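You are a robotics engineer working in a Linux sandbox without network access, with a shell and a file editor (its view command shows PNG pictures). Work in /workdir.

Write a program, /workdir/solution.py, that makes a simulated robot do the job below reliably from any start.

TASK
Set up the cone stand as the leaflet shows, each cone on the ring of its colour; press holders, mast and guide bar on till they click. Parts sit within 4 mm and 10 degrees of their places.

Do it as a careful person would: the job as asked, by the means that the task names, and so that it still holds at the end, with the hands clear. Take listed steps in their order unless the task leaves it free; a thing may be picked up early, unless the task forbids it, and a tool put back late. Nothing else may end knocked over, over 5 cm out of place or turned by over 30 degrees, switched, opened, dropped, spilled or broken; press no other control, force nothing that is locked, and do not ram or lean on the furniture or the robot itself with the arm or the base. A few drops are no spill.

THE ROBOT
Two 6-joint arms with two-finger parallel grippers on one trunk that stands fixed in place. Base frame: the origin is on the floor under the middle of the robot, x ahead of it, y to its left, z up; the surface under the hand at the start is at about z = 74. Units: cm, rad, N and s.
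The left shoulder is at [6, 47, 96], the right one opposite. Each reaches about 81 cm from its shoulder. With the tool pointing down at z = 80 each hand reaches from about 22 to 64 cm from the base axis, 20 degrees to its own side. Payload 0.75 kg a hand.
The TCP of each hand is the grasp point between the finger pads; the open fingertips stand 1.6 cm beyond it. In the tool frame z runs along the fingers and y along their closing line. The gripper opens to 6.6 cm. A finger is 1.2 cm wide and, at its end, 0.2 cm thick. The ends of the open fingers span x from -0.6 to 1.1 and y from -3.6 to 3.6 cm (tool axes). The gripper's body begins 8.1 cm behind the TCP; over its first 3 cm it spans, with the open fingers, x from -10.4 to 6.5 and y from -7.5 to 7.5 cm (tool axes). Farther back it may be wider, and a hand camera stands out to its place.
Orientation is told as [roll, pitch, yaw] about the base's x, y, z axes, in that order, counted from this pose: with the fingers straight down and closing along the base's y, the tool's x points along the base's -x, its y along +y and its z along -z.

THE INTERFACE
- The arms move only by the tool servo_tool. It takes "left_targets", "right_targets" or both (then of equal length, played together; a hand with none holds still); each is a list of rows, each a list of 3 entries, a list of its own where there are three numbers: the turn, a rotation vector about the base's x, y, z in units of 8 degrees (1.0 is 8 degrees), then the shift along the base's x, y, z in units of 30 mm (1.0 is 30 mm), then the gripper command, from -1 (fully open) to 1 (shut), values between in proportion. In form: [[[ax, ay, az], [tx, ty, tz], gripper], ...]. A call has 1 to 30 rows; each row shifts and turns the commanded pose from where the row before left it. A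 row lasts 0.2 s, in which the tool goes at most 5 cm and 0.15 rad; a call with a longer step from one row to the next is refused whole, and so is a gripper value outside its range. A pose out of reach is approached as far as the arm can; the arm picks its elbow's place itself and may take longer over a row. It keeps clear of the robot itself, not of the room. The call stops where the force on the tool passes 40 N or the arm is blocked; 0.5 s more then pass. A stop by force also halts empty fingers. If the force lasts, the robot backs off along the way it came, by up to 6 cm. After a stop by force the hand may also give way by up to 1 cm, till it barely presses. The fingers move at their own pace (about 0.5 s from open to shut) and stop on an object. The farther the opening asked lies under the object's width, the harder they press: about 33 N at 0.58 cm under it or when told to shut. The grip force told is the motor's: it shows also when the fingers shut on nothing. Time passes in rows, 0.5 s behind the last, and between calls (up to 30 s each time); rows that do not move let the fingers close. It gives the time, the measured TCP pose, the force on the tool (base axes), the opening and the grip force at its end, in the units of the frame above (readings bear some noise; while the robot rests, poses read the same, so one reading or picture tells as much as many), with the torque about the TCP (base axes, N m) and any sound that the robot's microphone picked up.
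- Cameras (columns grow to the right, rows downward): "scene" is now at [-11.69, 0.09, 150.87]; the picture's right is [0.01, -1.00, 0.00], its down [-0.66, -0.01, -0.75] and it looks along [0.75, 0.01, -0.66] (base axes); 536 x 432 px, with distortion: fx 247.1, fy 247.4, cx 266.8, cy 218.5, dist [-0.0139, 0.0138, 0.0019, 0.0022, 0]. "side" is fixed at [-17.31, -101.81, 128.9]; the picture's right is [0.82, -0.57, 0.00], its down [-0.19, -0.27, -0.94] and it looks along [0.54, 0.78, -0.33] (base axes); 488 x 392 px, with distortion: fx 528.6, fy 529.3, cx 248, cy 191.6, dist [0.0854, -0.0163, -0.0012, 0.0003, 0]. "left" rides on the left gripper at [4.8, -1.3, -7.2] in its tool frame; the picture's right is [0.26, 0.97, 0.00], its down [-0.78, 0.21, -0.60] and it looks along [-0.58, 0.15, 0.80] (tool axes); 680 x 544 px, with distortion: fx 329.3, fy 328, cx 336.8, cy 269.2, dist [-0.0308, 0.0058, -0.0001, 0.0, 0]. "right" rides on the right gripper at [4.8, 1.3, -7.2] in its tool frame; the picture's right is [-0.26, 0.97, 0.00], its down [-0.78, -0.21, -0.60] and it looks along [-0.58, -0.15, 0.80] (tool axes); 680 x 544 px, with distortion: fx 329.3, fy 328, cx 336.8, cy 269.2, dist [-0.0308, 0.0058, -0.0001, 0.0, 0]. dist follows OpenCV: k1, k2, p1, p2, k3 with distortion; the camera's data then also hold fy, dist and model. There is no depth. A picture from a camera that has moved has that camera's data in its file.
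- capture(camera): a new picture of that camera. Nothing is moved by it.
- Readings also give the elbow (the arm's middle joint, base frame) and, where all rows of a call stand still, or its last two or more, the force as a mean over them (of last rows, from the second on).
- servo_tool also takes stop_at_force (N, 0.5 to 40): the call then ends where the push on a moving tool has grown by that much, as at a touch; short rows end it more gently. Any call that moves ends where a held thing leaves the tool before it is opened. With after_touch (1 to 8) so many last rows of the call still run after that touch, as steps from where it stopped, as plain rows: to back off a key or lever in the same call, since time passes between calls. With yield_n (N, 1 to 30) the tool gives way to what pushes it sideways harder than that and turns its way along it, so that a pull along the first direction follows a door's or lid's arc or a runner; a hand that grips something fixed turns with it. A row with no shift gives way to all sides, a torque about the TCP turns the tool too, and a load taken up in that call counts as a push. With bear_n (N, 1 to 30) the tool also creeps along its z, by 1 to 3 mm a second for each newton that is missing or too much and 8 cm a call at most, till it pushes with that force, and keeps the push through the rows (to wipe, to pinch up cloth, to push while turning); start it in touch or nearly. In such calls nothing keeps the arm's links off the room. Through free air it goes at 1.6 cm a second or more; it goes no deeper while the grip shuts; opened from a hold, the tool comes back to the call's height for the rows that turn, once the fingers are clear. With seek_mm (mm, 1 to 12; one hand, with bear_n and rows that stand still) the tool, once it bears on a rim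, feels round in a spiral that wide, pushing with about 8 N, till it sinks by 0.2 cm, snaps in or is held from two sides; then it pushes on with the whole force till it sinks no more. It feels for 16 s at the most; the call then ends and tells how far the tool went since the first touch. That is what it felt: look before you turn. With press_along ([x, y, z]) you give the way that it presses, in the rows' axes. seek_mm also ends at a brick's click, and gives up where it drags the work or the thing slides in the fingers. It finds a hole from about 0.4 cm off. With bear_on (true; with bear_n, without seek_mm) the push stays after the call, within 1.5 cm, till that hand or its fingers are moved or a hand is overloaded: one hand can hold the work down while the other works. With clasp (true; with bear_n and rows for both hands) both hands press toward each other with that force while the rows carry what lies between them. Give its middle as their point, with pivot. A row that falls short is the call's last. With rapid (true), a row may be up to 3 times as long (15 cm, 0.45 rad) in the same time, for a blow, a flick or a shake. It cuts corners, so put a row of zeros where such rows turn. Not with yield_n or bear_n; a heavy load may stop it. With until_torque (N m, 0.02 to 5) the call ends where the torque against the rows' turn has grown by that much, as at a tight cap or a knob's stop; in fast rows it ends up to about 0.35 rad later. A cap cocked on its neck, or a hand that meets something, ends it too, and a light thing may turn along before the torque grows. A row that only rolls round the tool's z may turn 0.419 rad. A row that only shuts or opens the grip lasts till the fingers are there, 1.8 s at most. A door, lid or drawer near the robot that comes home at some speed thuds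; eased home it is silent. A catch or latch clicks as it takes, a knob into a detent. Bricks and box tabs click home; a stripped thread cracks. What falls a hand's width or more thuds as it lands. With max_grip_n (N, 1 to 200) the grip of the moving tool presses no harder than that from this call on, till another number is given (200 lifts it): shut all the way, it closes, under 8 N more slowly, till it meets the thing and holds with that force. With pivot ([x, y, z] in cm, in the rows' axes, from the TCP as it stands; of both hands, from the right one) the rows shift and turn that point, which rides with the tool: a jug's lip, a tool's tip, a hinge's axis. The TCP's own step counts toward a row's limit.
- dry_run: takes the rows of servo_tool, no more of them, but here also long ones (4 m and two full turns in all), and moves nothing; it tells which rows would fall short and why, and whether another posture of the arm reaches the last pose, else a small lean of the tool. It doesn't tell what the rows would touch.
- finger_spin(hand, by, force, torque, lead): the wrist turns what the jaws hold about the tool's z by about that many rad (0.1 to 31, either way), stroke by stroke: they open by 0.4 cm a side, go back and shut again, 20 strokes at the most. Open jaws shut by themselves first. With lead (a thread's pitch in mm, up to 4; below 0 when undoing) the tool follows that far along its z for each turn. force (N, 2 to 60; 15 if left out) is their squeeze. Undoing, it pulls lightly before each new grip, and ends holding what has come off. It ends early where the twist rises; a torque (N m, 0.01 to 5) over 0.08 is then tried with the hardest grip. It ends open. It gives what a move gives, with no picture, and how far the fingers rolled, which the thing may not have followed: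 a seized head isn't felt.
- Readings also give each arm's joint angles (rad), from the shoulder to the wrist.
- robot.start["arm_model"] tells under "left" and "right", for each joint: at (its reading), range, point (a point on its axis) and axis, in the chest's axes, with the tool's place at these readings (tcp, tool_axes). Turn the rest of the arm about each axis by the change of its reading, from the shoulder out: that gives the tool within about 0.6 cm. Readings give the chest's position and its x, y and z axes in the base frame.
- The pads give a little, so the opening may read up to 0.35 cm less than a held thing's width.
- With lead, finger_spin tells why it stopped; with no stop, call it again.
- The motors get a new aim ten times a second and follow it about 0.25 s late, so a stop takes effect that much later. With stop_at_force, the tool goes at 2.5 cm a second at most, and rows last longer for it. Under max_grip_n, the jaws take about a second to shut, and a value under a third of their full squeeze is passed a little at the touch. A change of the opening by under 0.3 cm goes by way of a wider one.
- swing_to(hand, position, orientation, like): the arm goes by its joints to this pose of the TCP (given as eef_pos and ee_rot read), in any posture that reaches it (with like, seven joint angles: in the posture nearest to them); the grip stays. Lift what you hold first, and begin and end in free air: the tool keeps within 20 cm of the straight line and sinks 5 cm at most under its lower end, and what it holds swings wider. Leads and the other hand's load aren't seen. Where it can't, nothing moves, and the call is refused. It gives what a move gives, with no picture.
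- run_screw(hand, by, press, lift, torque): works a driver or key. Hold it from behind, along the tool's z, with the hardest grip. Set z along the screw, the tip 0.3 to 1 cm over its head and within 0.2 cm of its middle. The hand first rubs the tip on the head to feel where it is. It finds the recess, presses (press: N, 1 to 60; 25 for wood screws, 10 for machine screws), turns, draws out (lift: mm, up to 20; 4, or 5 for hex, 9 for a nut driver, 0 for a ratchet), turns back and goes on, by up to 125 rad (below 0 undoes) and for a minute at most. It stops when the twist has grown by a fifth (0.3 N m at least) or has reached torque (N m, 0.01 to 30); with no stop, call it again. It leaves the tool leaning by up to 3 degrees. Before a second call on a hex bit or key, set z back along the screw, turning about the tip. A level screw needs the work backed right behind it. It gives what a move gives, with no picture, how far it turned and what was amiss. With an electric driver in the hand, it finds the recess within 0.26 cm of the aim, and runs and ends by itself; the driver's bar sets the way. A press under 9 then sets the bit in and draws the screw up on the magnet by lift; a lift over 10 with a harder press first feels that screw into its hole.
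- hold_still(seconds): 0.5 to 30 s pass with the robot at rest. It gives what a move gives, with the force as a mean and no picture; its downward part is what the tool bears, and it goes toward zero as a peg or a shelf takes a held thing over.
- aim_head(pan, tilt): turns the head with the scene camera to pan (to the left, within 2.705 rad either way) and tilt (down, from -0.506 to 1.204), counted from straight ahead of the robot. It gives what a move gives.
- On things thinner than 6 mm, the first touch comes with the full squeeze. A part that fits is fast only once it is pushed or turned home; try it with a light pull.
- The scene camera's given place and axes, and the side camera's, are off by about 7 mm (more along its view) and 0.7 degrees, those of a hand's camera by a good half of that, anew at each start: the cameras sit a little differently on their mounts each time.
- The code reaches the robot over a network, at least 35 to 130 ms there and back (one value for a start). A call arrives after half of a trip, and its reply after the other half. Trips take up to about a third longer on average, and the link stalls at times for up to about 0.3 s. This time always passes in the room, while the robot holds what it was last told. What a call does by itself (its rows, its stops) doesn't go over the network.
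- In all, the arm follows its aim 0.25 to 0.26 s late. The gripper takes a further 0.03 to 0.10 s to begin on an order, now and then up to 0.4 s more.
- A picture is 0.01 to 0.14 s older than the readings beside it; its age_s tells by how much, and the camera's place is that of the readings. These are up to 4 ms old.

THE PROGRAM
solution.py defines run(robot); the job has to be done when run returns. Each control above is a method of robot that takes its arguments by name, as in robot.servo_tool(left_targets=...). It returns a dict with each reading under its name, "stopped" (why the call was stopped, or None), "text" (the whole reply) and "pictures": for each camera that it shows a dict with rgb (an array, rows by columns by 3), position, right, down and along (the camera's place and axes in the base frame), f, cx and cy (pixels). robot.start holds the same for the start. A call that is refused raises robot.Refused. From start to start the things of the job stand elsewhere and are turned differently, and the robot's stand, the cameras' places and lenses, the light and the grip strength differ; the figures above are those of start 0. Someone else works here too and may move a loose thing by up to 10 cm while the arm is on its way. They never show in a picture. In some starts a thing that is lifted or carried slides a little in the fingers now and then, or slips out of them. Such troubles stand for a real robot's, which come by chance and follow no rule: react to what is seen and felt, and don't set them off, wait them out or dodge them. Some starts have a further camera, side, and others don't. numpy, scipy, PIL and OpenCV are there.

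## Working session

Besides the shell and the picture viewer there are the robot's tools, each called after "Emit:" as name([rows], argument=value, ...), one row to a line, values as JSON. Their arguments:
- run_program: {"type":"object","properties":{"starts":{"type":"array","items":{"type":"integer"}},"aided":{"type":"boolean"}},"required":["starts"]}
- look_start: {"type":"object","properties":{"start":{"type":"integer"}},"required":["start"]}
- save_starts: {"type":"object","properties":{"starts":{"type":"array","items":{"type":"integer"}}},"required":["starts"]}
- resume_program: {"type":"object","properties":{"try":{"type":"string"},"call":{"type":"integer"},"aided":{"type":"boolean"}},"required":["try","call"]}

Start 0 reads:
clock: 0.0
left_eef_pos: [34.75, 5.68, 103.2]
left_ee_rot: [0.014, 0.012, -0.005]
left_contact_force: [-0.1, 0.5, 0.2]
left_torque: [0.04, -0.02, -0.02]
left_finger_gap: 6.62
left_finger_force: 0.2
left_joint angles: [0.962, 0.567, 0.0, 0.836, 0.002, 1.758, 0.956]
left_elbow: [17.9, 29.79, 117.98]
right_eef_pos: [36.91, -29.58, 100.23]
right_ee_rot: [-0.009, 0.012, 0.004]
right_contact_force: [0.5, -0.4, -0.1]
right_torque: [0.01, 0.03, 0.01]
right_finger_gap: 6.61
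right_finger_force: 0.0
right_joint angles: [0.515, 0.012, 0.0, 1.749, -0.002, 1.395, 0.511]
right_elbow: [11.4, -43.94, 125.99]
chest position: [-0.01, -0.0, 96.0]
chest axes: [[1.0, 0.0, 0.0], [0.0, 1.0, 0.0], [0.0, 0.0, 1.0]]
head pan, tilt: [0.01, 0.724]
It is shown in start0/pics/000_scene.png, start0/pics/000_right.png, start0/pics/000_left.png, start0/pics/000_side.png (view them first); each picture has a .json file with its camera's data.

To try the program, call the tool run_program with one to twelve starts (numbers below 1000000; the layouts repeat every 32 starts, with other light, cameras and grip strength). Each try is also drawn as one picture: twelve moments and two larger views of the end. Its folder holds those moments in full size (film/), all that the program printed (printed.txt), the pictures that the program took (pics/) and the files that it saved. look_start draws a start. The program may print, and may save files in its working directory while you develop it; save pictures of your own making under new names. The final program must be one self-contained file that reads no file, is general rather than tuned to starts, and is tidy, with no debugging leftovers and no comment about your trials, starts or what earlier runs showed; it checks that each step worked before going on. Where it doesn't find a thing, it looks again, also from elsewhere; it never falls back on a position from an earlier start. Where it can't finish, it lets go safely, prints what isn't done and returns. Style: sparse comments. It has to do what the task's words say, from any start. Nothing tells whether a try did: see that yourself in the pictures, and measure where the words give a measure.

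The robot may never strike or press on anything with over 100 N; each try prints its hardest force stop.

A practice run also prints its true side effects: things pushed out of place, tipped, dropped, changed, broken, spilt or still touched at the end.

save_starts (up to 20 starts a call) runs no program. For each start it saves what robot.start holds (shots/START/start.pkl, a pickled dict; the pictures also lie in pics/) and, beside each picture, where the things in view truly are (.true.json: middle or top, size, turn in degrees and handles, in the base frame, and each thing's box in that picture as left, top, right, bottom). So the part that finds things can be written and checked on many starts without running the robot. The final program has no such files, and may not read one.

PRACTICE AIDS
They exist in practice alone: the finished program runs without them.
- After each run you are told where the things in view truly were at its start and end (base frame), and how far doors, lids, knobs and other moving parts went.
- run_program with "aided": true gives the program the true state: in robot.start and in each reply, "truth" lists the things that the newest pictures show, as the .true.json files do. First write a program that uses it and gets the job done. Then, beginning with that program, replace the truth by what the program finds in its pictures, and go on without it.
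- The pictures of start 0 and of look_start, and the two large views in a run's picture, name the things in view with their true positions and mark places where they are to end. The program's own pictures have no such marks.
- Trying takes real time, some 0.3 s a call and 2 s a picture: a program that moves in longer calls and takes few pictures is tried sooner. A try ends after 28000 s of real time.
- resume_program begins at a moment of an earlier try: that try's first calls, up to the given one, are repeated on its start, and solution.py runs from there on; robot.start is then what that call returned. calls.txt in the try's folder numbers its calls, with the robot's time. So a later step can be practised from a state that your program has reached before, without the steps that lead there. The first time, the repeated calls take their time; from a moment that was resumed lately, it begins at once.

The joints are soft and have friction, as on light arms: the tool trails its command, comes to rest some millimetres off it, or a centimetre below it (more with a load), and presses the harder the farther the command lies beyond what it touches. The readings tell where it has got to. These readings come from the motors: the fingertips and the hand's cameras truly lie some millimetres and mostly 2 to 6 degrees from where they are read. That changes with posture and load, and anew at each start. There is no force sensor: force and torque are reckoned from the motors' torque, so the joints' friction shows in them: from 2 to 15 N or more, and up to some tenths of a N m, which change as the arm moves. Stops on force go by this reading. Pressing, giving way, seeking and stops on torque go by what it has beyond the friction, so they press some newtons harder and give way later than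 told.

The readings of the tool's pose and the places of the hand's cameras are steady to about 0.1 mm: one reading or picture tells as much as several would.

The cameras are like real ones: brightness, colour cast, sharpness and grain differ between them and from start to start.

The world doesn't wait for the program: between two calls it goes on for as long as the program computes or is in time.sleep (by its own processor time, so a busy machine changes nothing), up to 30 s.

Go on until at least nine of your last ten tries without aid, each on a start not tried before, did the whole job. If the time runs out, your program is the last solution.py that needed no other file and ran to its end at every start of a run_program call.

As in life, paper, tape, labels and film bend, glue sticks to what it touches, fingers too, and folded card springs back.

```bash
cd /workdir; ls -laR . | head -50; cat start0/pics/*.json; nproc; free -g; python3 -c "import cv2, scipy, numpy; print(cv2.__version__, scipy.__version__, numpy.__version__)"
```

```text
.:
total 16
drwxr-xr-x  4 agent agent 4096 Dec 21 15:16 .
drwxr-xr-x 22 root  root  4096 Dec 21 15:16 ..
drwxr-xr-x  2 agent agent 4096 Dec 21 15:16 pics
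drwxr-xr-x  3 agent agent 4096 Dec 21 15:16 start0

./pics:
total 8
drwxr-xr-x 2 agent agent 4096 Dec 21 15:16 .
drwxr-xr-x 4 agent agent 4096 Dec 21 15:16 ..

./start0:
total 12
drwxr-xr-x 3 agent agent 4096 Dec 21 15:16 .
drwxr-xr-x 4 agent agent 4096 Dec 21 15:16 ..
drwxr-xr-x 2 agent agent 4096 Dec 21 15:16 pics

./start0/pics:
total 1468
drwxr-xr-x 2 agent agent   4096 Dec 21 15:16 .
drwxr-xr-x 3 agent agent   4096 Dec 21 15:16 ..
-rw-r--r-- 1 agent agent    269 Jan  1  1970 000_left.json
-rw-r--r-- 1 agent agent 487840 Jan  1  1970 000_left.png
-rw-r--r-- 1 agent agent    275 Jan  1  1970 000_right.json
-rw-r--r-- 1 agent agent 432976 Jan  1  1970 000_right.png
-rw-r--r-- 1 agent agent    271 Jan  1  1970 000_scene.json
-rw-r--r-- 1 agent agent 283810 Jan  1  1970 000_scene.png
-rw-r--r-- 1 agent agent    276 Jan  1  1970 000_side.json
-rw-r--r-- 1 agent agent 263102 Jan  1  1970 000_side.png
{"position": [29.99, 4.4, 110.52], "right": [-0.2535, 0.9671, 0.0166], "down": [0.7826, 0.195, 0.5912], "along": [0.5686, 0.1628, -0.8064], "f": 329.3, "cx": 336.8, "cy": 269.2, "fy": 328.0, "dist": [-0.0308, 0.0058, -0.0001, 0.0, 0], "model": "radial", "age_s": 0.045}{"position": [32.13, -28.17, 107.53], "right": [0.2513, 0.9678, -0.0109], "down": [0.7831, -0.1967, 0.5899], "along": [0.5688, -0.1567, -0.8074], "f": 329.3, "cx": 336.8, "cy": 269.2, "fy": 328.0, "dist": [-0.0308, 0.0058, -0.0001, 0.0, 0], "model": "radial", "age_s": 0.035}{"position": [-11.69, 0.09, 150.87], "right": [0.0096, -1.0, 0.0], "down": [-0.6622, -0.0064, -0.7493], "along": [0.7493, 0.0072, -0.6622], "f": 247.1, "cx": 266.8, "cy": 218.5, "fy": 247.4, "dist": [-0.0139, 0.0138, 0.0019, 0.0022, 0], "model": "radial", "age_s": 0.031}{"position": [-17.31, -101.81, 128.9], "right": [0.8204, -0.5718, 0.0], "down":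 [-0.1871, -0.2684, -0.945], "along": [0.5403, 0.7753, -0.3272], "f": 528.6, "cx": 248.0, "cy": 191.6, "fy": 529.3, "dist": [0.0854, -0.0163, -0.0012, 0.0003, 0], "model": "radial", "age_s": 0.023}2
               total        used        free      shared  buff/cache   available
Mem:               3           0           3           0           0           3
Swap:              0           0           0
4.12.0 1.16.1 2.3.5
```

View /workdir/start0/pics/000_scene.png

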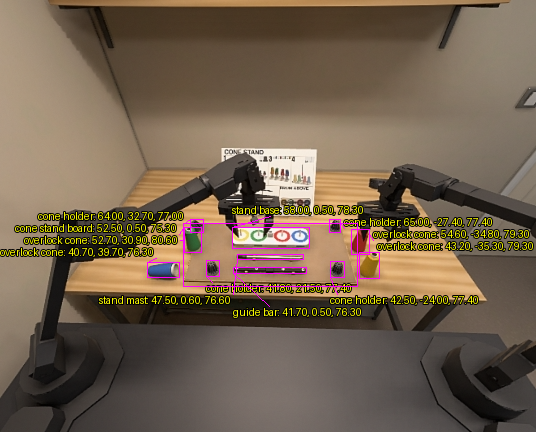

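View /workdir/start0/pics/000_right.png

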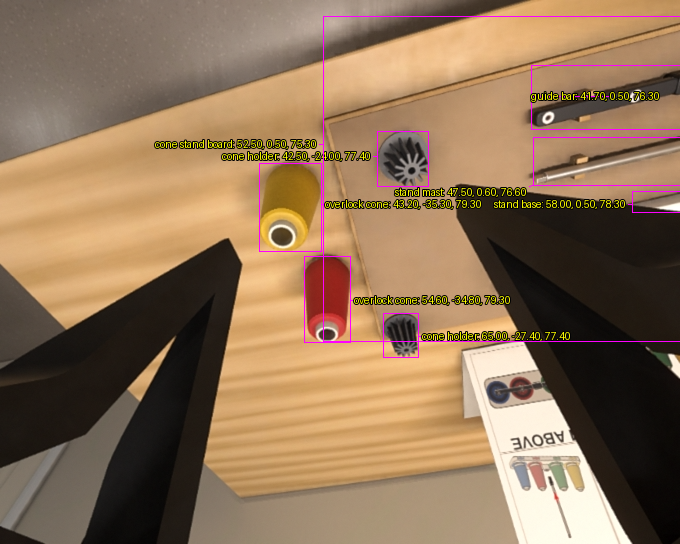

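View /workdir/start0/pics/000_left.png

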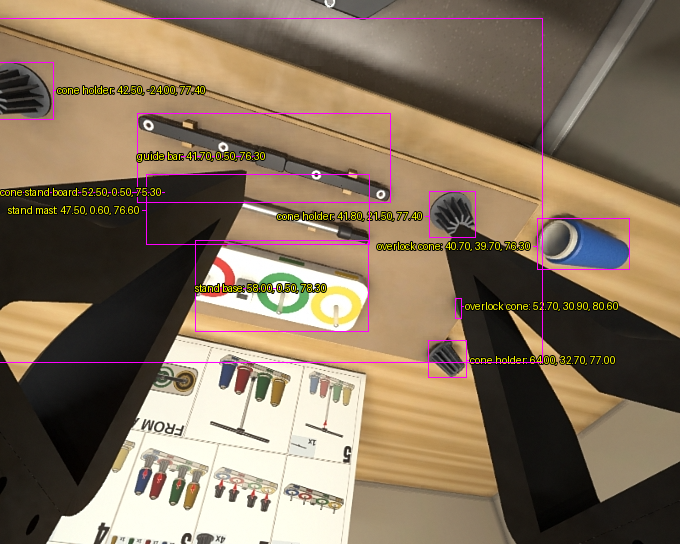

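View /workdir/start0/pics/000_side.png

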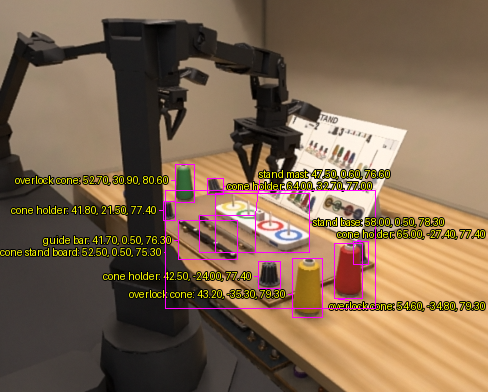

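Emit:
save_starts(starts=[0,1,2,3,4,5,6,7,8,9,10,11,12,13,14,15])

```text
shots/0: start.pkl, pics/000_scene.true.json, pics/000_right.true.json, pics/000_left.true.json, pics/000_side.true.json
shots/1: start.pkl, pics/000_scene.true.json, pics/000_right.true.json, pics/000_left.true.json, pics/000_side.true.json
shots/2: start.pkl, pics/000_scene.true.json, pics/000_right.true.json, pics/000_left.true.json, pics/000_side.true.json
shots/3: start.pkl, pics/000_scene.true.json, pics/000_right.true.json, pics/000_left.true.json, pics/000_side.true.json
shots/4: start.pkl, pics/000_scene.true.json, pics/000_right.true.json, pics/000_left.true.json, pics/000_side.true.json
shots/5: start.pkl, pics/000_scene.true.json, pics/000_right.true.json, pics/000_left.true.json, pics/000_side.true.json
shots/6: start.pkl, pics/000_scene.true.json, pics/000_right.true.json, pics/000_left.true.json, pics/000_side.true.json
shots/7: start.pkl, pics/000_scene.true.json, pics/000_right.true.json, pics/000_left.true.json, pics/000_side.true.json
shots/8: start.pkl, pics/000_scene.true.json, pics/000_right.true.json, pics/000_left.true.json, pics/000_side.true.json
shots/9: start.pkl, pics/000_scene.true.json, pics/000_right.true.json, pics/000_left.true.json, pics/000_side.true.json
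shots/10: start.pkl, pics/000_scene.true.json, pics/000_right.true.json, pics/000_left.true.json, pics/000_side.true.json
shots/11: start.pkl, pics/000_scene.true.json, pics/000_right.true.json, pics/000_left.true.json, pics/000_side.true.json
shots/12: start.pkl, pics/000_scene.true.json, pics/000_right.true.json, pics/000_left.true.json, pics/000_side.true.json
shots/13: start.pkl, pics/000_scene.true.json, pics/000_right.true.json, pics/000_left.true.json, pics/000_side.true.json
shots/14: start.pkl, pics/000_scene.true.json, pics/000_right.true.json, pics/000_left.true.json, pics/000_side.true.json
shots/15: start.pkl, pics/000_scene.true.json, pics/000_right.true.json, pics/000_left.true.json, pics/000_side.true.json
```

```bash
cd /workdir; ls -R shots | head -40; cat shots/0/pics/*scene*.true.json; python3 -c "
import pickle
d=pickle.load(open('shots/0/start.pkl','rb'))
for k,v in d.items():
    if k!='pictures': print(k, v)
print({k:list(v.keys()) for k,v in d['pictures'].items()})
"
```

```text
shots:
0
1
10
11
12
13
14
15
2
3
4
5
6
7
8
9

shots/0:
pics
start.pkl

shots/0/pics:
000_left.json
000_left.png
000_left.true.json
000_right.json
000_right.png
000_right.true.json
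000_scene.json
000_scene.png
000_scene.true.json
000_side.json
000_side.png
000_side.true.json

shots/1:
pics
start.pkl

{"time_s": 0.0, "things": [{"name": "overlock cone", "centre": [43.2, -35.3, 79.3], "size": [5.6, 5.6, 10.6], "yaw": 91.0, "tilt": 0, "foot_top_z": [74.0, 84.6], "box": [359, 252, 379, 278]}, {"name": "overlock cone", "centre": [52.7, 30.9, 80.6], "size": [5.6, 5.6, 10.6], "yaw": -54.0, "tilt": 0, "foot_top_z": [75.3, 85.9], "box": [184, 227, 201, 252]}, {"name": "overlock cone", "centre": [54.6, -34.8, 79.3], "size": [5.6, 5.6, 10.6], "yaw": 179.0, "tilt": 0, "foot_top_z": [74.0, 84.6], "box": [351, 229, 369, 254]}, {"name": "overlock cone", "centre": [40.7, 39.7, 76.3], "size": [5.6, 5.6, 10.6], "yaw": -165.0, "tilt": 96, "foot_top_z": [72.2, 80.5], "box": [147, 262, 179, 277]}, {"name": "cone holder", "centre": [64.0, 32.7, 77.0], "size": [4.8, 4.8, 4.2], "yaw": -106.0, "tilt": 31, "foot_top_z": [73.7, 80.3], "box": [190, 219, 203, 232]}, {"name": "cone holder", "centre": [41.8, 21.5, 77.4], "size": [4.8, 4.8, 4.2], "yaw": 23.0, "tilt": 0, "foot_top_z": [75.3, 79.5], "box": [206, 260, 219, 276]}, {"name": "cone holder", "centre": [42.5, -24.0, 77.4], "size": [4.8, 4.8, 4.2], "yaw": -57.0, "tilt": 0, "foot_top_z": [75.3, 79.5], "box": [330, 261, 344, 277]}, {"name": "cone holder", "centre": [65.0, -27.4, 77.4], "size": [4.8, 4.8, 4.2], "yaw": -111.0, "tilt": 0, "foot_top_z": [75.3, 79.5], "box": [329, 219, 340, 232]}, {"name": "stand mast", "centre": [47.5, 0.6, 76.6], "size": [1.6, 1.6, 25.2], "yaw": -116.0, "tilt": 90, "foot_top_z": [75.8, 77.4], "box": [237, 254, 303, 259]}, {"name": "guide bar", "centre": [41.7, 0.5, 76.3], "size": [26.0, 1.6, 1.7], "yaw": -90.0, "tilt": 0, "foot_top_z": [75.5, 77.2], "box": [233, 267, 306, 273]}, {"name": "cone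 stand board", "centre": [52.5, 0.5, 75.3], "size": [62.0, 30.0, 2.7], "yaw": -90.0, "tilt": 0, "foot_top_z": [74.0, 76.7], "box": [183, 223, 357, 286]}, {"name": "stand base", "centre": [58.0, 0.5, 78.3], "size": [31.0, 9.2, 6.0], "yaw": -90.0, "tilt": 0, "foot_top_z": [75.3, 81.3], "box": [232, 227, 309, 248]}]}stopped None
text clock: 0.0
left_eef_pos: [34.75, 5.68, 103.2]
left_ee_rot: [0.014, 0.012, -0.005]
left_contact_force: [-0.1, 0.5, 0.2]
left_torque: [0.04, -0.02, -0.02]
left_finger_gap: 6.62
left_finger_force: 0.2
left_joint angles: [0.962, 0.567, 0.0, 0.836, 0.002, 1.758, 0.956]
left_elbow: [17.9, 29.79, 117.98]
right_eef_pos: [36.91, -29.58, 100.23]
right_ee_rot: [-0.009, 0.012, 0.004]
right_contact_force: [0.5, -0.4, -0.1]
right_torque: [0.01, 0.03, 0.01]
right_finger_gap: 6.61
right_finger_force: 0.0
right_joint angles: [0.515, 0.012, 0.0, 1.749, -0.002, 1.395, 0.511]
right_elbow: [11.4, -43.94, 125.99]
chest position: [-0.01, -0.0, 96.0]
chest axes: [[1.0, 0.0, 0.0], [0.0, 1.0, 0.0], [0.0, 0.0, 1.0]]
head pan, tilt: [0.01, 0.724]
clock 0.0
left_eef_pos [34.75, 5.68, 103.2]
left_ee_rot [0.014, 0.012, -0.005]
left_contact_force [-0.1, 0.5, 0.2]
left_torque [0.04, -0.02, -0.02]
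left_finger_gap 6.62
left_finger_force 0.2
left_joint angles [0.962, 0.567, 0.0, 0.836, 0.002, 1.758, 0.956]
left_elbow [17.9, 29.79, 117.98]
right_eef_pos [36.91, -29.58, 100.23]
right_ee_rot [-0.009, 0.012, 0.004]
right_contact_force [0.5, -0.4, -0.1]
right_torque [0.01, 0.03, 0.01]
right_finger_gap 6.61
right_finger_force 0.0
right_joint angles [0.515, 0.012, 0.0, 1.749, -0.002, 1.395, 0.511]
right_elbow [11.4, -43.94, 125.99]
chest position [-0.01, -0.0, 96.0]
chest axes [[1.0, 0.0, 0.0], [0.0, 1.0, 0.0], [0.0, 0.0, 1.0]]
head pan, tilt [0.01, 0.724]
arm_model {'left': {'at': [0.9622, 0.56671, 0.00017, 0.83549, 0.00209, 1.7579, 0.95714], 'range': [[-3.05433, 3.05433], [-1.81514, 1.22173], [0.0, 0.0], [0.03491, 3.10669], [-3.05433, 3.05433], [-1.8326, 2.19911], [-3.05433, 3.05433]], 'point': [[6.0, 47.0, -4.81], [6.0, 47.0, 0.0], [6.0, 47.0, 0.0], [18.08, 29.66, 22.11], [29.35, 13.49, 25.47], [34.99, 5.4, 27.15], [34.86, 5.55, 16.68]], 'axis': [[0.0, 0.0, -1.0], [0.8205, 0.5717, 0.0], [0.0, 0.0, 0.0], [0.8205, 0.5717, 0.0], [-0.5636, 0.8088, -0.1679], [0.8207, 0.5714, -0.002], [0.0122, -0.014, 0.9998]], 'slides': [False, False, False, False, False, False, False], 'tcp': [34.75, 5.68, 7.18], 'tool_axes': [[-0.9999, 0.0046, 0.0115], [0.0047, 0.9999, 0.0139], [-0.0114, 0.014, -0.9998]]}, 'right': {'at': [0.51435, 0.01292, 0.0, 1.74934, -0.00157, 1.39452, 0.51121], 'range': [[-3.05433, 3.05433], [-1.81514, 1.22173], [0.0, 0.0], [0.03491, 3.10669], [-3.05433, 3.05433], [-1.8326, 2.19911], [-3.05433, 3.05433]], 'point': [[6.0, -47.0, -4.8], [6.0, -47.0, 0.0], [6.0, -47.0, 0.0], [11.52, -43.88, 29.92], [28.62, -34.22, 26.12], [37.16, -29.39, 24.21], [37.03, -29.48, 13.74]], 'axis': [[0.0, 0.0, 1.0], [-0.492, 0.8706, 0.0], [0.0, 0.0, 0.0], [-0.492, 0.8706, 0.0], [0.8547, 0.483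, -0.1902], [-0.4922, 0.8705, -0.0015], [-0.0124, -0.0087, -0.9999]], 'slides': [False, False, False, False, False, False, False], 'tcp': [36.92, -29.56, 4.24], 'tool_axes': [[-0.9999, -0.0027, 0.0116], [-0.0028, 1.0, -0.0087], [-0.0116, -0.0087, -0.9999]]}}
{'scene': ['position', 'right', 'down', 'along', 'f', 'cx', 'cy', 'fy', 'dist', 'model', 'age_s', 'rgb'], 'right': ['position', 'right', 'down', 'along', 'f', 'cx', 'cy', 'fy', 'dist', 'model', 'age_s', 'rgb'], 'left': ['position', 'right', 'down', 'along', 'f', 'cx', 'cy', 'fy', 'dist', 'model', 'age_s', 'rgb'], 'side': ['position', 'right', 'down', 'along', 'f', 'cx', 'cy', 'fy', 'dist', 'model', 'age_s', 'rgb']}
```

Emit:
save_starts(starts=[16,17,18,19,20,21,22,23,24,25,26,27,28,29,30,31])

```text
shots/16: start.pkl, pics/000_scene.true.json, pics/000_right.true.json, pics/000_left.true.json, pics/000_side.true.json
shots/17: start.pkl, pics/000_scene.true.json, pics/000_right.true.json, pics/000_left.true.json, pics/000_side.true.json
shots/18: start.pkl, pics/000_scene.true.json, pics/000_right.true.json, pics/000_left.true.json, pics/000_side.true.json
shots/19: start.pkl, pics/000_scene.true.json, pics/000_right.true.json, pics/000_left.true.json, pics/000_side.true.json
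shots/20: start.pkl, pics/000_scene.true.json, pics/000_right.true.json, pics/000_left.true.json, pics/000_side.true.json
shots/21: start.pkl, pics/000_scene.true.json, pics/000_right.true.json, pics/000_left.true.json, pics/000_side.true.json
shots/22: start.pkl, pics/000_scene.true.json, pics/000_right.true.json, pics/000_left.true.json, pics/000_side.true.json
shots/23: start.pkl, pics/000_scene.true.json, pics/000_right.true.json, pics/000_left.true.json, pics/000_side.true.json
shots/24: start.pkl, pics/000_scene.true.json, pics/000_right.true.json, pics/000_left.true.json, pics/000_side.true.json
shots/25: start.pkl, pics/000_scene.true.json, pics/000_right.true.json, pics/000_left.true.json, pics/000_side.true.json
shots/26: start.pkl, pics/000_scene.true.json, pics/000_right.true.json, pics/000_left.true.json, pics/000_side.true.json
shots/27: start.pkl, pics/000_scene.true.json, pics/000_right.true.json, pics/000_left.true.json, pics/000_side.true.json
shots/28: start.pkl, pics/000_scene.true.json, pics/000_right.true.json, pics/000_left.true.json, pics/000_side.true.json
shots/29: start.pkl, pics/000_scene.true.json, pics/000_right.true.json, pics/000_left.true.json, pics/000_side.true.json
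shots/30: start.pkl, pics/000_scene.true.json, pics/000_right.true.json, pics/000_left.true.json, pics/000_side.true.json
shots/31: start.pkl, pics/000_scene.true.json, pics/000_right.true.json, pics/000_left.true.json, pics/000_side.true.json
```

```bash
cd /workdir; mkdir -p v; cat > mont.py <<'E'
import sys, cv2, numpy as np
def mont(files, out, cols, crop=None, scale=1, labels=None):
    ims=[]
    for i,f in enumerate(files):
        im=cv2.imread(f) if isinstance(f,str) else f
        if crop: im=im[crop[1]:crop[3],crop[0]:crop[2]]
        im=cv2.resize(im,None,fx=scale,fy=scale,interpolation=cv2.INTER_CUBIC if scale>1 else cv2.INTER_AREA)
        if labels: cv2.putText(im,str(labels[i]),(4,16),0,0.55,(0,255,255),2)
        ims.append(im)
    h=max(i.shape[0] for i in ims); w=max(i.shape[1] for i in ims)
    rows=(len(ims)+cols-1)//cols
    M=np.zeros((rows*h,cols*w,3),np.uint8)
    for k,i in enumerate(ims):
        M[k//cols*h:k//cols*h+i.shape[0],k%cols*w:k%cols*w+i.shape[1]]=i
    cv2.imwrite(out,M)
E
python3 -c "
from mont import *
mont([f'shots/{i}/pics/000_scene.png' for i in range(12)],'v/a.png',4,labels=list(range(12)),scale=0.9)
"
python3 - <<'E'
import json
for s in range(16):
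    print('---',s)
    T={}
    for c in ['scene','left','right','side']:
        try: d=json.load(open(f'/workdir/shots/{s}/pics/000_{c}.true.json'))
        except: continue
        for t in d['things']: T[(t['name'],tuple(t['centre']))]=t
    for k in sorted(T): t=T[k]; print(t['name'],t['centre'],t['size'],t['yaw'],t['tilt'],t['foot_top_z'], {a:b for a,b in t.items() if a not in ('name','centre','size','yaw','tilt','foot_top_z','box')} or '')
E
```

```text
--- 0
cone holder [41.8, 21.5, 77.4] [4.8, 4.8, 4.2] 23.0 0 [75.3, 79.5] 
cone holder [42.5, -24.0, 77.4] [4.8, 4.8, 4.2] -57.0 0 [75.3, 79.5] 
cone holder [64.0, 32.7, 77.0] [4.8, 4.8, 4.2] -106.0 31 [73.7, 80.3] 
cone holder [65.0, -27.4, 77.4] [4.8, 4.8, 4.2] -111.0 0 [75.3, 79.5] 
cone stand board [52.5, 0.5, 75.3] [62.0, 30.0, 2.7] -90.0 0 [74.0, 76.7] 
guide bar [41.7, 0.5, 76.3] [26.0, 1.6, 1.7] -90.0 0 [75.5, 77.2] 
overlock cone [40.7, 39.7, 76.3] [5.6, 5.6, 10.6] -165.0 96 [72.2, 80.5] 
overlock cone [43.2, -35.3, 79.3] [5.6, 5.6, 10.6] 91.0 0 [74.0, 84.6] 
overlock cone [52.7, 30.9, 80.6] [5.6, 5.6, 10.6] -54.0 0 [75.3, 85.9] 
overlock cone [54.6, -34.8, 79.3] [5.6, 5.6, 10.6] 179.0 0 [74.0, 84.6] 
stand base [58.0, 0.5, 78.3] [31.0, 9.2, 6.0] -90.0 0 [75.3, 81.3] 
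stand mast [47.5, 0.6, 76.6] [1.6, 1.6, 25.2] -116.0 90 [75.8, 77.4] 
--- 1
cone holder [28.1, 9.6, 77.4] [4.8, 4.8, 4.2] -52.0 0 [75.3, 79.5] 
cone holder [35.4, -44.7, 76.1] [4.8, 4.8, 4.2] -34.0 0 [74.0, 78.2] 
cone holder [40.7, 11.3, 77.4] [4.8, 4.8, 4.2] 179.0 0 [75.3, 79.5] 
cone holder [46.7, -43.5, 76.1] [4.8, 4.8, 4.2] -85.0 0 [74.0, 78.2] 
cone stand board [37.5, -9.5, 75.3] [62.0, 30.0, 2.7] -90.0 0 [74.0, 76.7] 
cone stand leaflet [65.8, -2.5, 87.3] [42.0, 19.3, 26.5] -91.0 0 [74.0, 100.5] 
guide bar [26.7, -9.5, 76.3] [26.0, 1.6, 1.7] -90.0 0 [75.5, 77.2] 
overlock cone [31.9, -34.9, 80.6] [5.6, 5.6, 10.6] -96.0 0 [75.3, 85.9] 
overlock cone [37.7, 25.0, 79.3] [5.6, 5.6, 10.6] -10.0 0 [74.0, 84.6] 
overlock cone [46.6, 24.7, 79.3] [5.6, 5.6, 10.6] 136.0 0 [74.0, 84.6] 
overlock cone [62.1, -34.6, 76.4] [5.6, 5.6, 10.6] 31.0 96 [72.9, 79.9] 
stand base [43.0, -9.5, 78.3] [31.0, 9.2, 6.0] -90.0 0 [75.3, 81.3] 
stand mast [32.5, -9.4, 76.6] [1.6, 1.6, 25.2] -115.0 90 [75.8, 77.4] 
--- 2
cone holder [41.0, 32.2, 76.1] [4.8, 4.8, 4.2] -177.0 0 [74.0, 78.2] 
cone holder [42.8, -40.2, 76.1] [4.8, 4.8, 4.2] -151.0 0 [74.0, 78.2] 
cone holder [50.8, 21.5, 77.4] [4.8, 4.8, 4.2] 170.0 0 [75.3, 79.5] 
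cone holder [51.8, -40.8, 76.1] [4.8, 4.8, 4.2] 176.0 0 [74.0, 78.2] 
cone stand board [47.5, -4.5, 75.3] [62.0, 30.0, 2.7] -90.0 0 [74.0, 76.7] 
guide bar [33.8, -13.4, 76.1] [26.0, 1.6, 1.7] -72.0 0 [75.3, 77.0] 
overlock cone [30.1, -43.4, 76.3] [5.6, 5.6, 10.6] -26.0 96 [72.2, 80.5] 
overlock cone [51.0, 30.9, 79.3] [5.6, 5.6, 10.6] 48.0 0 [74.0, 84.6] 
overlock cone [59.7, 21.8, 80.6] [5.6, 5.6, 10.6] -177.0 0 [75.3, 85.9] 
overlock cone [70.3, -31.5, 76.3] [5.6, 5.6, 10.6] 76.0 96 [72.2, 80.5] 
stand base [53.0, -4.5, 78.3] [31.0, 9.2, 6.0] -90.0 0 [75.3, 81.3] 
stand mast [42.5, -4.4, 76.6] [1.6, 1.6, 25.2] -120.0 90 [75.8, 77.4] 
--- 3
cone holder [28.3, -20.3, 77.4] [4.8, 4.8, 4.2] -172.0 0 [75.3, 79.5] 
cone holder [42.5, 34.1, 77.4] [4.8, 4.8, 4.2] 142.0 0 [75.3, 79.5] 
cone holder [44.7, -17.8, 77.4] [4.8, 4.8, 4.2] 106.0 0 [75.3, 79.5] 
cone holder [52.9, 34.6, 77.4] [4.8, 4.8, 4.2] -74.0 0 [75.3, 79.5] 
cone stand board [42.5, 5.5, 75.3] [62.0, 30.0, 2.7] -90.0 0 [74.0, 76.7] 
cone stand leaflet [74.2, 2.8, 87.3] [42.0, 19.3, 26.5] -88.0 0 [74.0, 100.5] 
guide bar [29.5, 13.3, 76.1] [26.0, 1.6, 1.7] -88.0 0 [75.3, 77.0] 
overlock cone [30.1, 41.4, 79.3] [5.6, 5.6, 10.6] -37.0 0 [74.0, 84.6] 
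overlock cone [44.8, -35.4, 76.4] [5.6, 5.6, 10.6] 17.0 96 [72.5, 80.3] 
overlock cone [51.0, 26.1, 80.6] [5.6, 5.6, 10.6] 155.0 0 [75.3, 85.9] 
overlock cone [62.5, -30.3, 76.3] [5.6, 5.6, 10.6] 48.0 96 [72.2, 80.5] 
stand base [48.0, 5.5, 78.3] [31.0, 9.2, 6.0] -90.0 0 [75.3, 81.3] 
stand mast [37.5, 5.6, 76.6] [1.6, 1.6, 25.2] -119.0 90 [75.8, 77.4] 
--- 4
cone holder [36.9, -38.2, 76.1] [4.8, 4.8, 4.2] 28.0 0 [74.0, 78.2] 
cone holder [40.3, 22.8, 77.4] [4.8, 4.8, 4.2] 134.0 0 [75.3, 79.5] 
cone holder [47.2, 32.3, 76.1] [4.8, 4.8, 4.2] 66.0 0 [74.0, 78.2] 
cone holder [61.0, -35.3, 77.4] [4.8, 4.8, 4.2] -159.0 0 [75.3, 79.5] 
cone stand board [47.5, -4.5, 75.3] [62.0, 30.0, 2.7] -90.0 0 [74.0, 76.7] 
guide bar [31.2, 18.2, 74.9] [26.0, 1.6, 1.7] 86.0 0 [74.0, 75.7] 
overlock cone [33.2, -17.9, 80.6] [5.6, 5.6, 10.6] 55.0 0 [75.3, 85.9] 
overlock cone [46.4, -28.0, 80.6] [5.6, 5.6, 10.6] -118.0 0 [75.3, 85.9] 
overlock cone [54.5, 23.8, 80.6] [5.6, 5.6, 10.6] -133.0 0 [75.3, 85.9] 
overlock cone [72.3, 22.5, 76.4] [5.6, 5.6, 10.6] 99.0 96 [71.9, 80.8] 
stand base [53.0, -4.5, 78.3] [31.0, 9.2, 6.0] -90.0 0 [75.3, 81.3] 
stand mast [42.5, -4.4, 76.6] [1.6, 1.6, 25.2] -117.0 90 [75.8, 77.4] 
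--- 5
cone holder [27.7, -25.6, 77.4] [4.8, 4.8, 4.2] 28.0 0 [75.3, 79.5] 
cone holder [27.7, 20.9, 77.4] [4.8, 4.8, 4.2] 149.0 0 [75.3, 79.5] 
cone holder [38.5, -19.0, 77.4] [4.8, 4.8, 4.2] -90.0 0 [75.3, 79.5] 
cone holder [48.8, 36.5, 76.1] [4.8, 4.8, 4.2] -11.0 0 [74.0, 78.2] 
cone stand board [42.5, 0.5, 75.3] [62.0, 30.0, 2.7] -90.0 0 [74.0, 76.7] 
cone stand leaflet [72.1, 0.6, 87.3] [42.0, 19.3, 26.5] -82.0 0 [74.0, 100.5] 
guide bar [32.1, -4.1, 76.4] [26.0, 1.6, 1.7] -96.0 1 [75.3, 77.4] 
overlock cone [41.6, -29.8, 80.6] [5.6, 5.6, 10.6] -161.0 0 [75.3, 85.9] 
overlock cone [45.5, 25.7, 80.6] [5.6, 5.6, 10.6] 81.0 0 [75.3, 85.9] 
overlock cone [56.9, -27.1, 80.6] [5.6, 5.6, 10.6] -91.0 0 [75.3, 85.9] 
overlock cone [66.3, 28.3, 76.4] [5.6, 5.6, 10.6] -104.0 96 [72.1, 80.6] 
stand base [48.0, 0.5, 78.3] [31.0, 9.2, 6.0] -90.0 0 [75.3, 81.3] 
stand mast [37.5, 0.6, 76.6] [1.6, 1.6, 25.2] -123.0 90 [75.8, 77.4] 
--- 6
cone holder [36.7, 32.1, 77.0] [4.8, 4.8, 4.2] 83.0 29 [73.5, 80.5] 
cone holder [37.0, -33.3, 76.1] [4.8, 4.8, 4.2] 138.0 0 [74.0, 78.2] 
cone holder [42.0, -0.1, 77.4] [4.8, 4.8, 4.2] -81.0 0 [75.3, 79.5] 
cone holder [54.7, -35.3, 76.1] [4.8, 4.8, 4.2] -16.0 0 [74.0, 78.2] 
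cone stand board [52.5, 0.5, 75.3] [62.0, 30.0, 2.7] -90.0 0 [74.0, 76.7] 
guide bar [46.2, -19.2, 76.1] [26.0, 1.6, 1.7] 0.0 0 [75.3, 77.0] 
overlock cone [46.2, -33.3, 79.3] [5.6, 5.6, 10.6] 101.0 0 [74.0, 84.6] 
overlock cone [50.1, 31.2, 80.6] [5.6, 5.6, 10.6] -89.0 0 [75.3, 85.9] 
overlock cone [57.7, 39.3, 76.4] [5.6, 5.6, 10.6] -173.0 96 [72.1, 80.6] 
overlock cone [59.7, -26.9, 80.6] [5.6, 5.6, 10.6] -83.0 0 [75.3, 85.9] 
stand base [58.0, 0.5, 78.3] [31.0, 9.2, 6.0] -90.0 0 [75.3, 81.3] 
stand mast [47.5, 0.6, 76.6] [1.6, 1.6, 25.2] -119.0 90 [75.8, 77.4] 
--- 7
cone holder [30.5, 29.0, 76.8] [4.8, 4.8, 4.2] 179.0 20 [74.0, 79.6] 
cone holder [35.6, -14.8, 77.4] [4.8, 4.8, 4.2] 98.0 0 [75.3, 79.5] 
cone holder [39.1, -30.2, 76.1] [4.8, 4.8, 4.2] 14.0 0 [74.0, 78.2] 
cone holder [41.6, 26.4, 77.4] [4.8, 4.8, 4.2] 29.0 0 [75.3, 79.5] 
cone stand board [47.5, 5.5, 75.3] [62.0, 30.0, 2.7] -90.0 0 [74.0, 76.7] 
guide bar [36.7, 5.5, 76.3] [26.0, 1.6, 1.7] -90.0 0 [75.5, 77.2] 
overlock cone [43.6, 40.9, 79.3] [5.6, 5.6, 10.6] 69.0 0 [74.0, 84.6] 
overlock cone [48.3, -29.2, 79.3] [5.6, 5.6, 10.6] -60.0 0 [74.0, 84.6] 
overlock cone [58.2, 45.5, 76.3] [5.6, 5.6, 10.6] -168.0 96 [72.2, 80.5] 
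overlock cone [61.6, -21.6, 80.6] [5.6, 5.6, 10.6] 48.0 0 [75.3, 85.9] 
stand base [53.0, 5.5, 78.3] [31.0, 9.2, 6.0] -90.0 0 [75.3, 81.3] 
stand mast [42.5, 5.6, 76.6] [1.6, 1.6, 25.2] -122.0 90 [75.8, 77.4] 
--- 8
cone holder [30.3, 27.5, 76.8] [4.8, 4.8, 4.2] -26.0 19 [73.7, 79.8] 
cone holder [31.1, -15.1, 76.9] [4.8, 4.8, 4.2] 144.0 27 [73.6, 80.3] 
cone holder [31.1, 17.8, 76.9] [4.8, 4.8, 4.2] 2.0 26 [74.0, 79.9] 
cone holder [50.4, -17.4, 77.4] [4.8, 4.8, 4.2] -135.0 0 [75.3, 79.5] 
cone stand board [47.5, 5.5, 75.3] [62.0, 30.0, 2.7] -90.0 0 [74.0, 76.7] 
guide bar [36.7, 5.5, 76.3] [26.0, 1.6, 1.7] -90.0 0 [75.5, 77.2] 
overlock cone [40.6, 41.0, 79.3] [5.6, 5.6, 10.6] -68.0 0 [74.0, 84.6] 
overlock cone [46.0, -28.5, 79.3] [5.6, 5.6, 10.6] 58.0 0 [74.0, 84.6] 
overlock cone [47.1, 32.4, 80.6] [5.6, 5.6, 10.6] -113.0 0 [75.3, 85.9] 
overlock cone [70.2, -19.4, 76.4] [5.6, 5.6, 10.6] 43.0 96 [72.8, 79.9] 
stand base [53.0, 5.5, 78.3] [31.0, 9.2, 6.0] -90.0 0 [75.3, 81.3] 
stand mast [42.5, 5.6, 76.6] [1.6, 1.6, 25.2] -115.0 90 [75.8, 77.4] 
--- 9
cone holder [34.5, 9.7, 77.4] [4.8, 4.8, 4.2] 38.0 0 [75.3, 79.5] 
cone holder [39.7, -44.4, 76.1] [4.8, 4.8, 4.2] -156.0 0 [74.0, 78.2] 
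cone holder [44.4, 10.7, 77.4] [4.8, 4.8, 4.2] 1.0 0 [75.3, 79.5] 
cone holder [48.2, -44.9, 76.1] [4.8, 4.8, 4.2] 95.0 0 [74.0, 78.2] 
cone stand board [47.5, -9.5, 75.3] [62.0, 30.0, 2.7] -90.0 0 [74.0, 76.7] 
cone stand leaflet [77.3, -0.7, 87.3] [42.0, 19.3, 26.5] -89.0 0 [74.0, 100.5] 
guide bar [34.8, -8.4, 76.1] [26.0, 1.6, 1.7] -90.0 0 [75.3, 77.0] 
overlock cone [37.4, -28.0, 80.6] [5.6, 5.6, 10.6] 102.0 0 [75.3, 85.9] 
overlock cone [49.0, 29.6, 76.3] [5.6, 5.6, 10.6] -13.0 96 [72.2, 80.5] 
overlock cone [54.8, -37.0, 80.6] [5.6, 5.6, 10.6] -47.0 0 [75.3, 85.9] 
overlock cone [60.0, 30.8, 76.4] [5.6, 5.6, 10.6] 176.0 96 [72.0, 80.7] 
stand base [53.0, -9.5, 78.3] [31.0, 9.2, 6.0] -90.0 0 [75.3, 81.3] 
stand mast [42.5, -9.4, 76.6] [1.6, 1.6, 25.2] -116.0 90 [75.8, 77.4] 
--- 10
cone holder [28.4, 9.7, 77.4] [4.8, 4.8, 4.2] -23.0 0 [75.3, 79.5] 
cone holder [33.3, -30.0, 77.4] [4.8, 4.8, 4.2] -76.0 0 [75.3, 79.5] 
cone holder [44.6, 25.9, 76.1] [4.8, 4.8, 4.2] 83.0 0 [74.0, 78.2] 
cone holder [50.7, -40.1, 77.4] [4.8, 4.8, 4.2] -92.0 0 [75.3, 79.5] 
cone stand board [42.5, -9.5, 75.3] [62.0, 30.0, 2.7] -90.0 0 [74.0, 76.7] 
guide bar [31.7, -9.5, 76.3] [26.0, 1.6, 1.7] -90.0 0 [75.5, 77.2] 
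overlock cone [36.9, 12.5, 80.6] [5.6, 5.6, 10.6] -36.0 0 [75.3, 85.9] 
overlock cone [39.4, -45.4, 79.3] [5.6, 5.6, 10.6] 130.0 0 [74.0, 84.6] 
overlock cone [51.5, -30.9, 80.6] [5.6, 5.6, 10.6] 155.0 0 [75.3, 85.9] 
overlock cone [51.8, 16.8, 80.6] [5.6, 5.6, 10.6] -85.0 0 [75.3, 85.9] 
stand base [48.0, -9.5, 78.3] [31.0, 9.2, 6.0] -90.0 0 [75.3, 81.3] 
stand mast [37.5, -9.4, 76.6] [1.6, 1.6, 25.2] -120.0 90 [75.8, 77.4] 
--- 11
cone holder [37.3, 28.0, 76.9] [4.8, 4.8, 4.2] -115.0 26 [73.6, 80.2] 
cone holder [47.2, 24.4, 77.4] [4.8, 4.8, 4.2] -159.0 0 [75.3, 79.5] 
cone holder [53.4, -33.3, 77.4] [4.8, 4.8, 4.2] 1.0 0 [75.3, 79.5] 
cone holder [66.4, -16.7, 77.4] [4.8, 4.8, 4.2] 91.0 0 [75.3, 79.5] 
cone stand board [52.5, -4.5, 75.3] [62.0, 30.0, 2.7] -90.0 0 [74.0, 76.7] 
guide bar [38.0, -2.5, 76.1] [26.0, 1.6, 1.7] 78.0 0 [75.3, 77.0] 
overlock cone [40.0, 16.0, 80.6] [5.6, 5.6, 10.6] -107.0 0 [75.3, 85.9] 
overlock cone [53.4, -40.6, 79.3] [5.6, 5.6, 10.6] -77.0 0 [74.0, 84.6] 
overlock cone [58.6, 29.9, 79.3] [5.6, 5.6, 10.6] -156.0 0 [74.0, 84.6] 
overlock cone [62.4, -44.4, 76.4] [5.6, 5.6, 10.6] 176.0 96 [72.0, 80.7] 
stand base [58.0, -4.5, 78.3] [31.0, 9.2, 6.0] -90.0 0 [75.3, 81.3] 
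stand mast [47.5, -4.4, 76.6] [1.6, 1.6, 25.2] -111.0 90 [75.8, 77.4] 
--- 12
cone holder [30.6, -30.9, 76.8] [4.8, 4.8, 4.2] -140.0 21 [73.6, 80.0] 
cone holder [34.4, -22.0, 77.4] [4.8, 4.8, 4.2] 24.0 0 [75.3, 79.5] 
cone holder [50.7, 30.3, 76.1] [4.8, 4.8, 4.2] -33.0 0 [74.0, 78.2] 
cone holder [60.5, 27.7, 77.0] [4.8, 4.8, 4.2] 69.0 31 [73.7, 80.4] 
cone stand board [47.5, -4.5, 75.3] [62.0, 30.0, 2.7] -90.0 0 [74.0, 76.7] 
cone stand leaflet [74.5, -9.0, 87.3] [42.0, 19.3, 26.5] -91.0 0 [74.0, 100.5] 
guide bar [34.1, -2.7, 76.1] [26.0, 1.6, 1.7] 90.0 0 [75.3, 77.0] 
overlock cone [37.9, 32.0, 79.3] [5.6, 5.6, 10.6] 47.0 0 [74.0, 84.6] 
overlock cone [47.7, -25.3, 80.6] [5.6, 5.6, 10.6] -61.0 0 [75.3, 85.9] 
overlock cone [48.3, 20.1, 80.6] [5.6, 5.6, 10.6] 4.0 0 [75.3, 85.9] 
overlock cone [58.8, -45.4, 76.4] [5.6, 5.6, 10.6] 1.0 96 [73.0, 79.8] 
stand base [53.0, -4.5, 78.3] [31.0, 9.2, 6.0] -90.0 0 [75.3, 81.3] 
stand mast [42.5, -4.4, 76.6] [1.6, 1.6, 25.2] -116.0 90 [75.8, 77.4] 
--- 13
cone holder [30.3, -13.2, 76.8] [4.8, 4.8, 4.2] 167.0 19 [73.8, 79.7] 
cone holder [38.9, 29.1, 77.4] [4.8, 4.8, 4.2] 78.0 0 [75.3, 79.5] 
cone holder [41.7, -22.4, 77.4] [4.8, 4.8, 4.2] -88.0 0 [75.3, 79.5] 
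cone holder [58.0, 40.3, 76.1] [4.8, 4.8, 4.2] -90.0 0 [74.0, 78.2] 
cone stand board [47.5, 5.5, 75.3] [62.0, 30.0, 2.7] -90.0 0 [74.0, 76.7] 
guide bar [36.1, 8.3, 76.2] [26.0, 1.6, 1.7] 84.0 2 [74.9, 77.6] 
overlock cone [41.7, -12.8, 80.6] [5.6, 5.6, 10.6] 90.0 0 [75.3, 85.9] 
overlock cone [47.6, 36.1, 80.6] [5.6, 5.6, 10.6] -170.0 0 [75.3, 85.9] 
overlock cone [66.6, 31.5, 79.3] [5.6, 5.6, 10.6] 166.0 0 [74.0, 84.6] 
overlock cone [70.8, -26.4, 76.4] [5.6, 5.6, 10.6] -18.0 96 [73.0, 79.7] 
stand base [53.0, 5.5, 78.3] [31.0, 9.2, 6.0] -90.0 0 [75.3, 81.3] 
stand mast [42.5, 5.6, 76.6] [1.6, 1.6, 25.2] -113.0 90 [75.8, 77.4] 
--- 14
cone holder [35.7, -20.6, 76.8] [4.8, 4.8, 4.2] -70.0 22 [73.7, 79.9] 
cone holder [37.7, 38.4, 76.8] [4.8, 4.8, 4.2] -35.0 21 [73.6, 80.0] 
cone holder [47.3, -28.0, 76.1] [4.8, 4.8, 4.2] 34.0 0 [74.0, 78.2] 
cone holder [55.8, 25.1, 77.4] [4.8, 4.8, 4.2] 177.0 0 [75.3, 79.5] 
cone stand board [52.5, 5.5, 75.3] [62.0, 30.0, 2.7] -90.0 0 [74.0, 76.7] 
guide bar [37.7, 6.5, 76.1] [26.0, 1.6, 1.7] -90.0 0 [75.3, 77.0] 
overlock cone [40.6, -12.4, 80.6] [5.6, 5.6, 10.6] -147.0 0 [75.3, 85.9] 
overlock cone [43.6, 27.1, 80.6] [5.6, 5.6, 10.6] 68.0 0 [75.3, 85.9] 
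overlock cone [52.8, 39.8, 79.3] [5.6, 5.6, 10.6] 28.0 0 [74.0, 84.6] 
overlock cone [55.9, -14.7, 80.6] [5.6, 5.6, 10.6] 90.0 0 [75.3, 85.9] 
stand base [58.0, 5.5, 78.3] [31.0, 9.2, 6.0] -90.0 0 [75.3, 81.3] 
stand mast [47.5, 5.6, 76.6] [1.6, 1.6, 25.2] -110.0 90 [75.8, 77.4] 
--- 15
cone holder [30.2, -27.8, 76.8] [4.8, 4.8, 4.2] -88.0 19 [74.0, 79.5] 
cone holder [35.9, 19.5, 77.4] [4.8, 4.8, 4.2] 23.0 0 [75.3, 79.5] 
cone holder [37.3, 36.0, 76.1] [4.8, 4.8, 4.2] -111.0 0 [74.0, 78.2] 
cone holder [55.8, -34.5, 76.1] [4.8, 4.8, 4.2] -106.0 0 [74.0, 78.2] 
cone stand board [47.5, 0.5, 75.3] [62.0, 30.0, 2.7] -90.0 0 [74.0, 76.7] 
guide bar [31.4, -1.4, 74.9] [26.0, 1.6, 1.7] -86.0 4 [73.3, 76.6] 
overlock cone [39.9, -19.0, 80.6] [5.6, 5.6, 10.6] -118.0 0 [75.3, 85.9] 
overlock cone [46.3, -34.1, 79.3] [5.6, 5.6, 10.6] 0.0 0 [74.0, 84.6] 
overlock cone [49.0, 24.3, 80.6] [5.6, 5.6, 10.6] 25.0 0 [75.3, 85.9] 
overlock cone [57.2, 34.9, 79.3] [5.6, 5.6, 10.6] -142.0 0 [74.0, 84.6] 
stand base [53.0, 0.5, 78.3] [31.0, 9.2, 6.0] -90.0 0 [75.3, 81.3] 
stand mast [42.5, 0.6, 76.6] [1.6, 1.6, 25.2] -115.0 90 [75.8, 77.4] 
```

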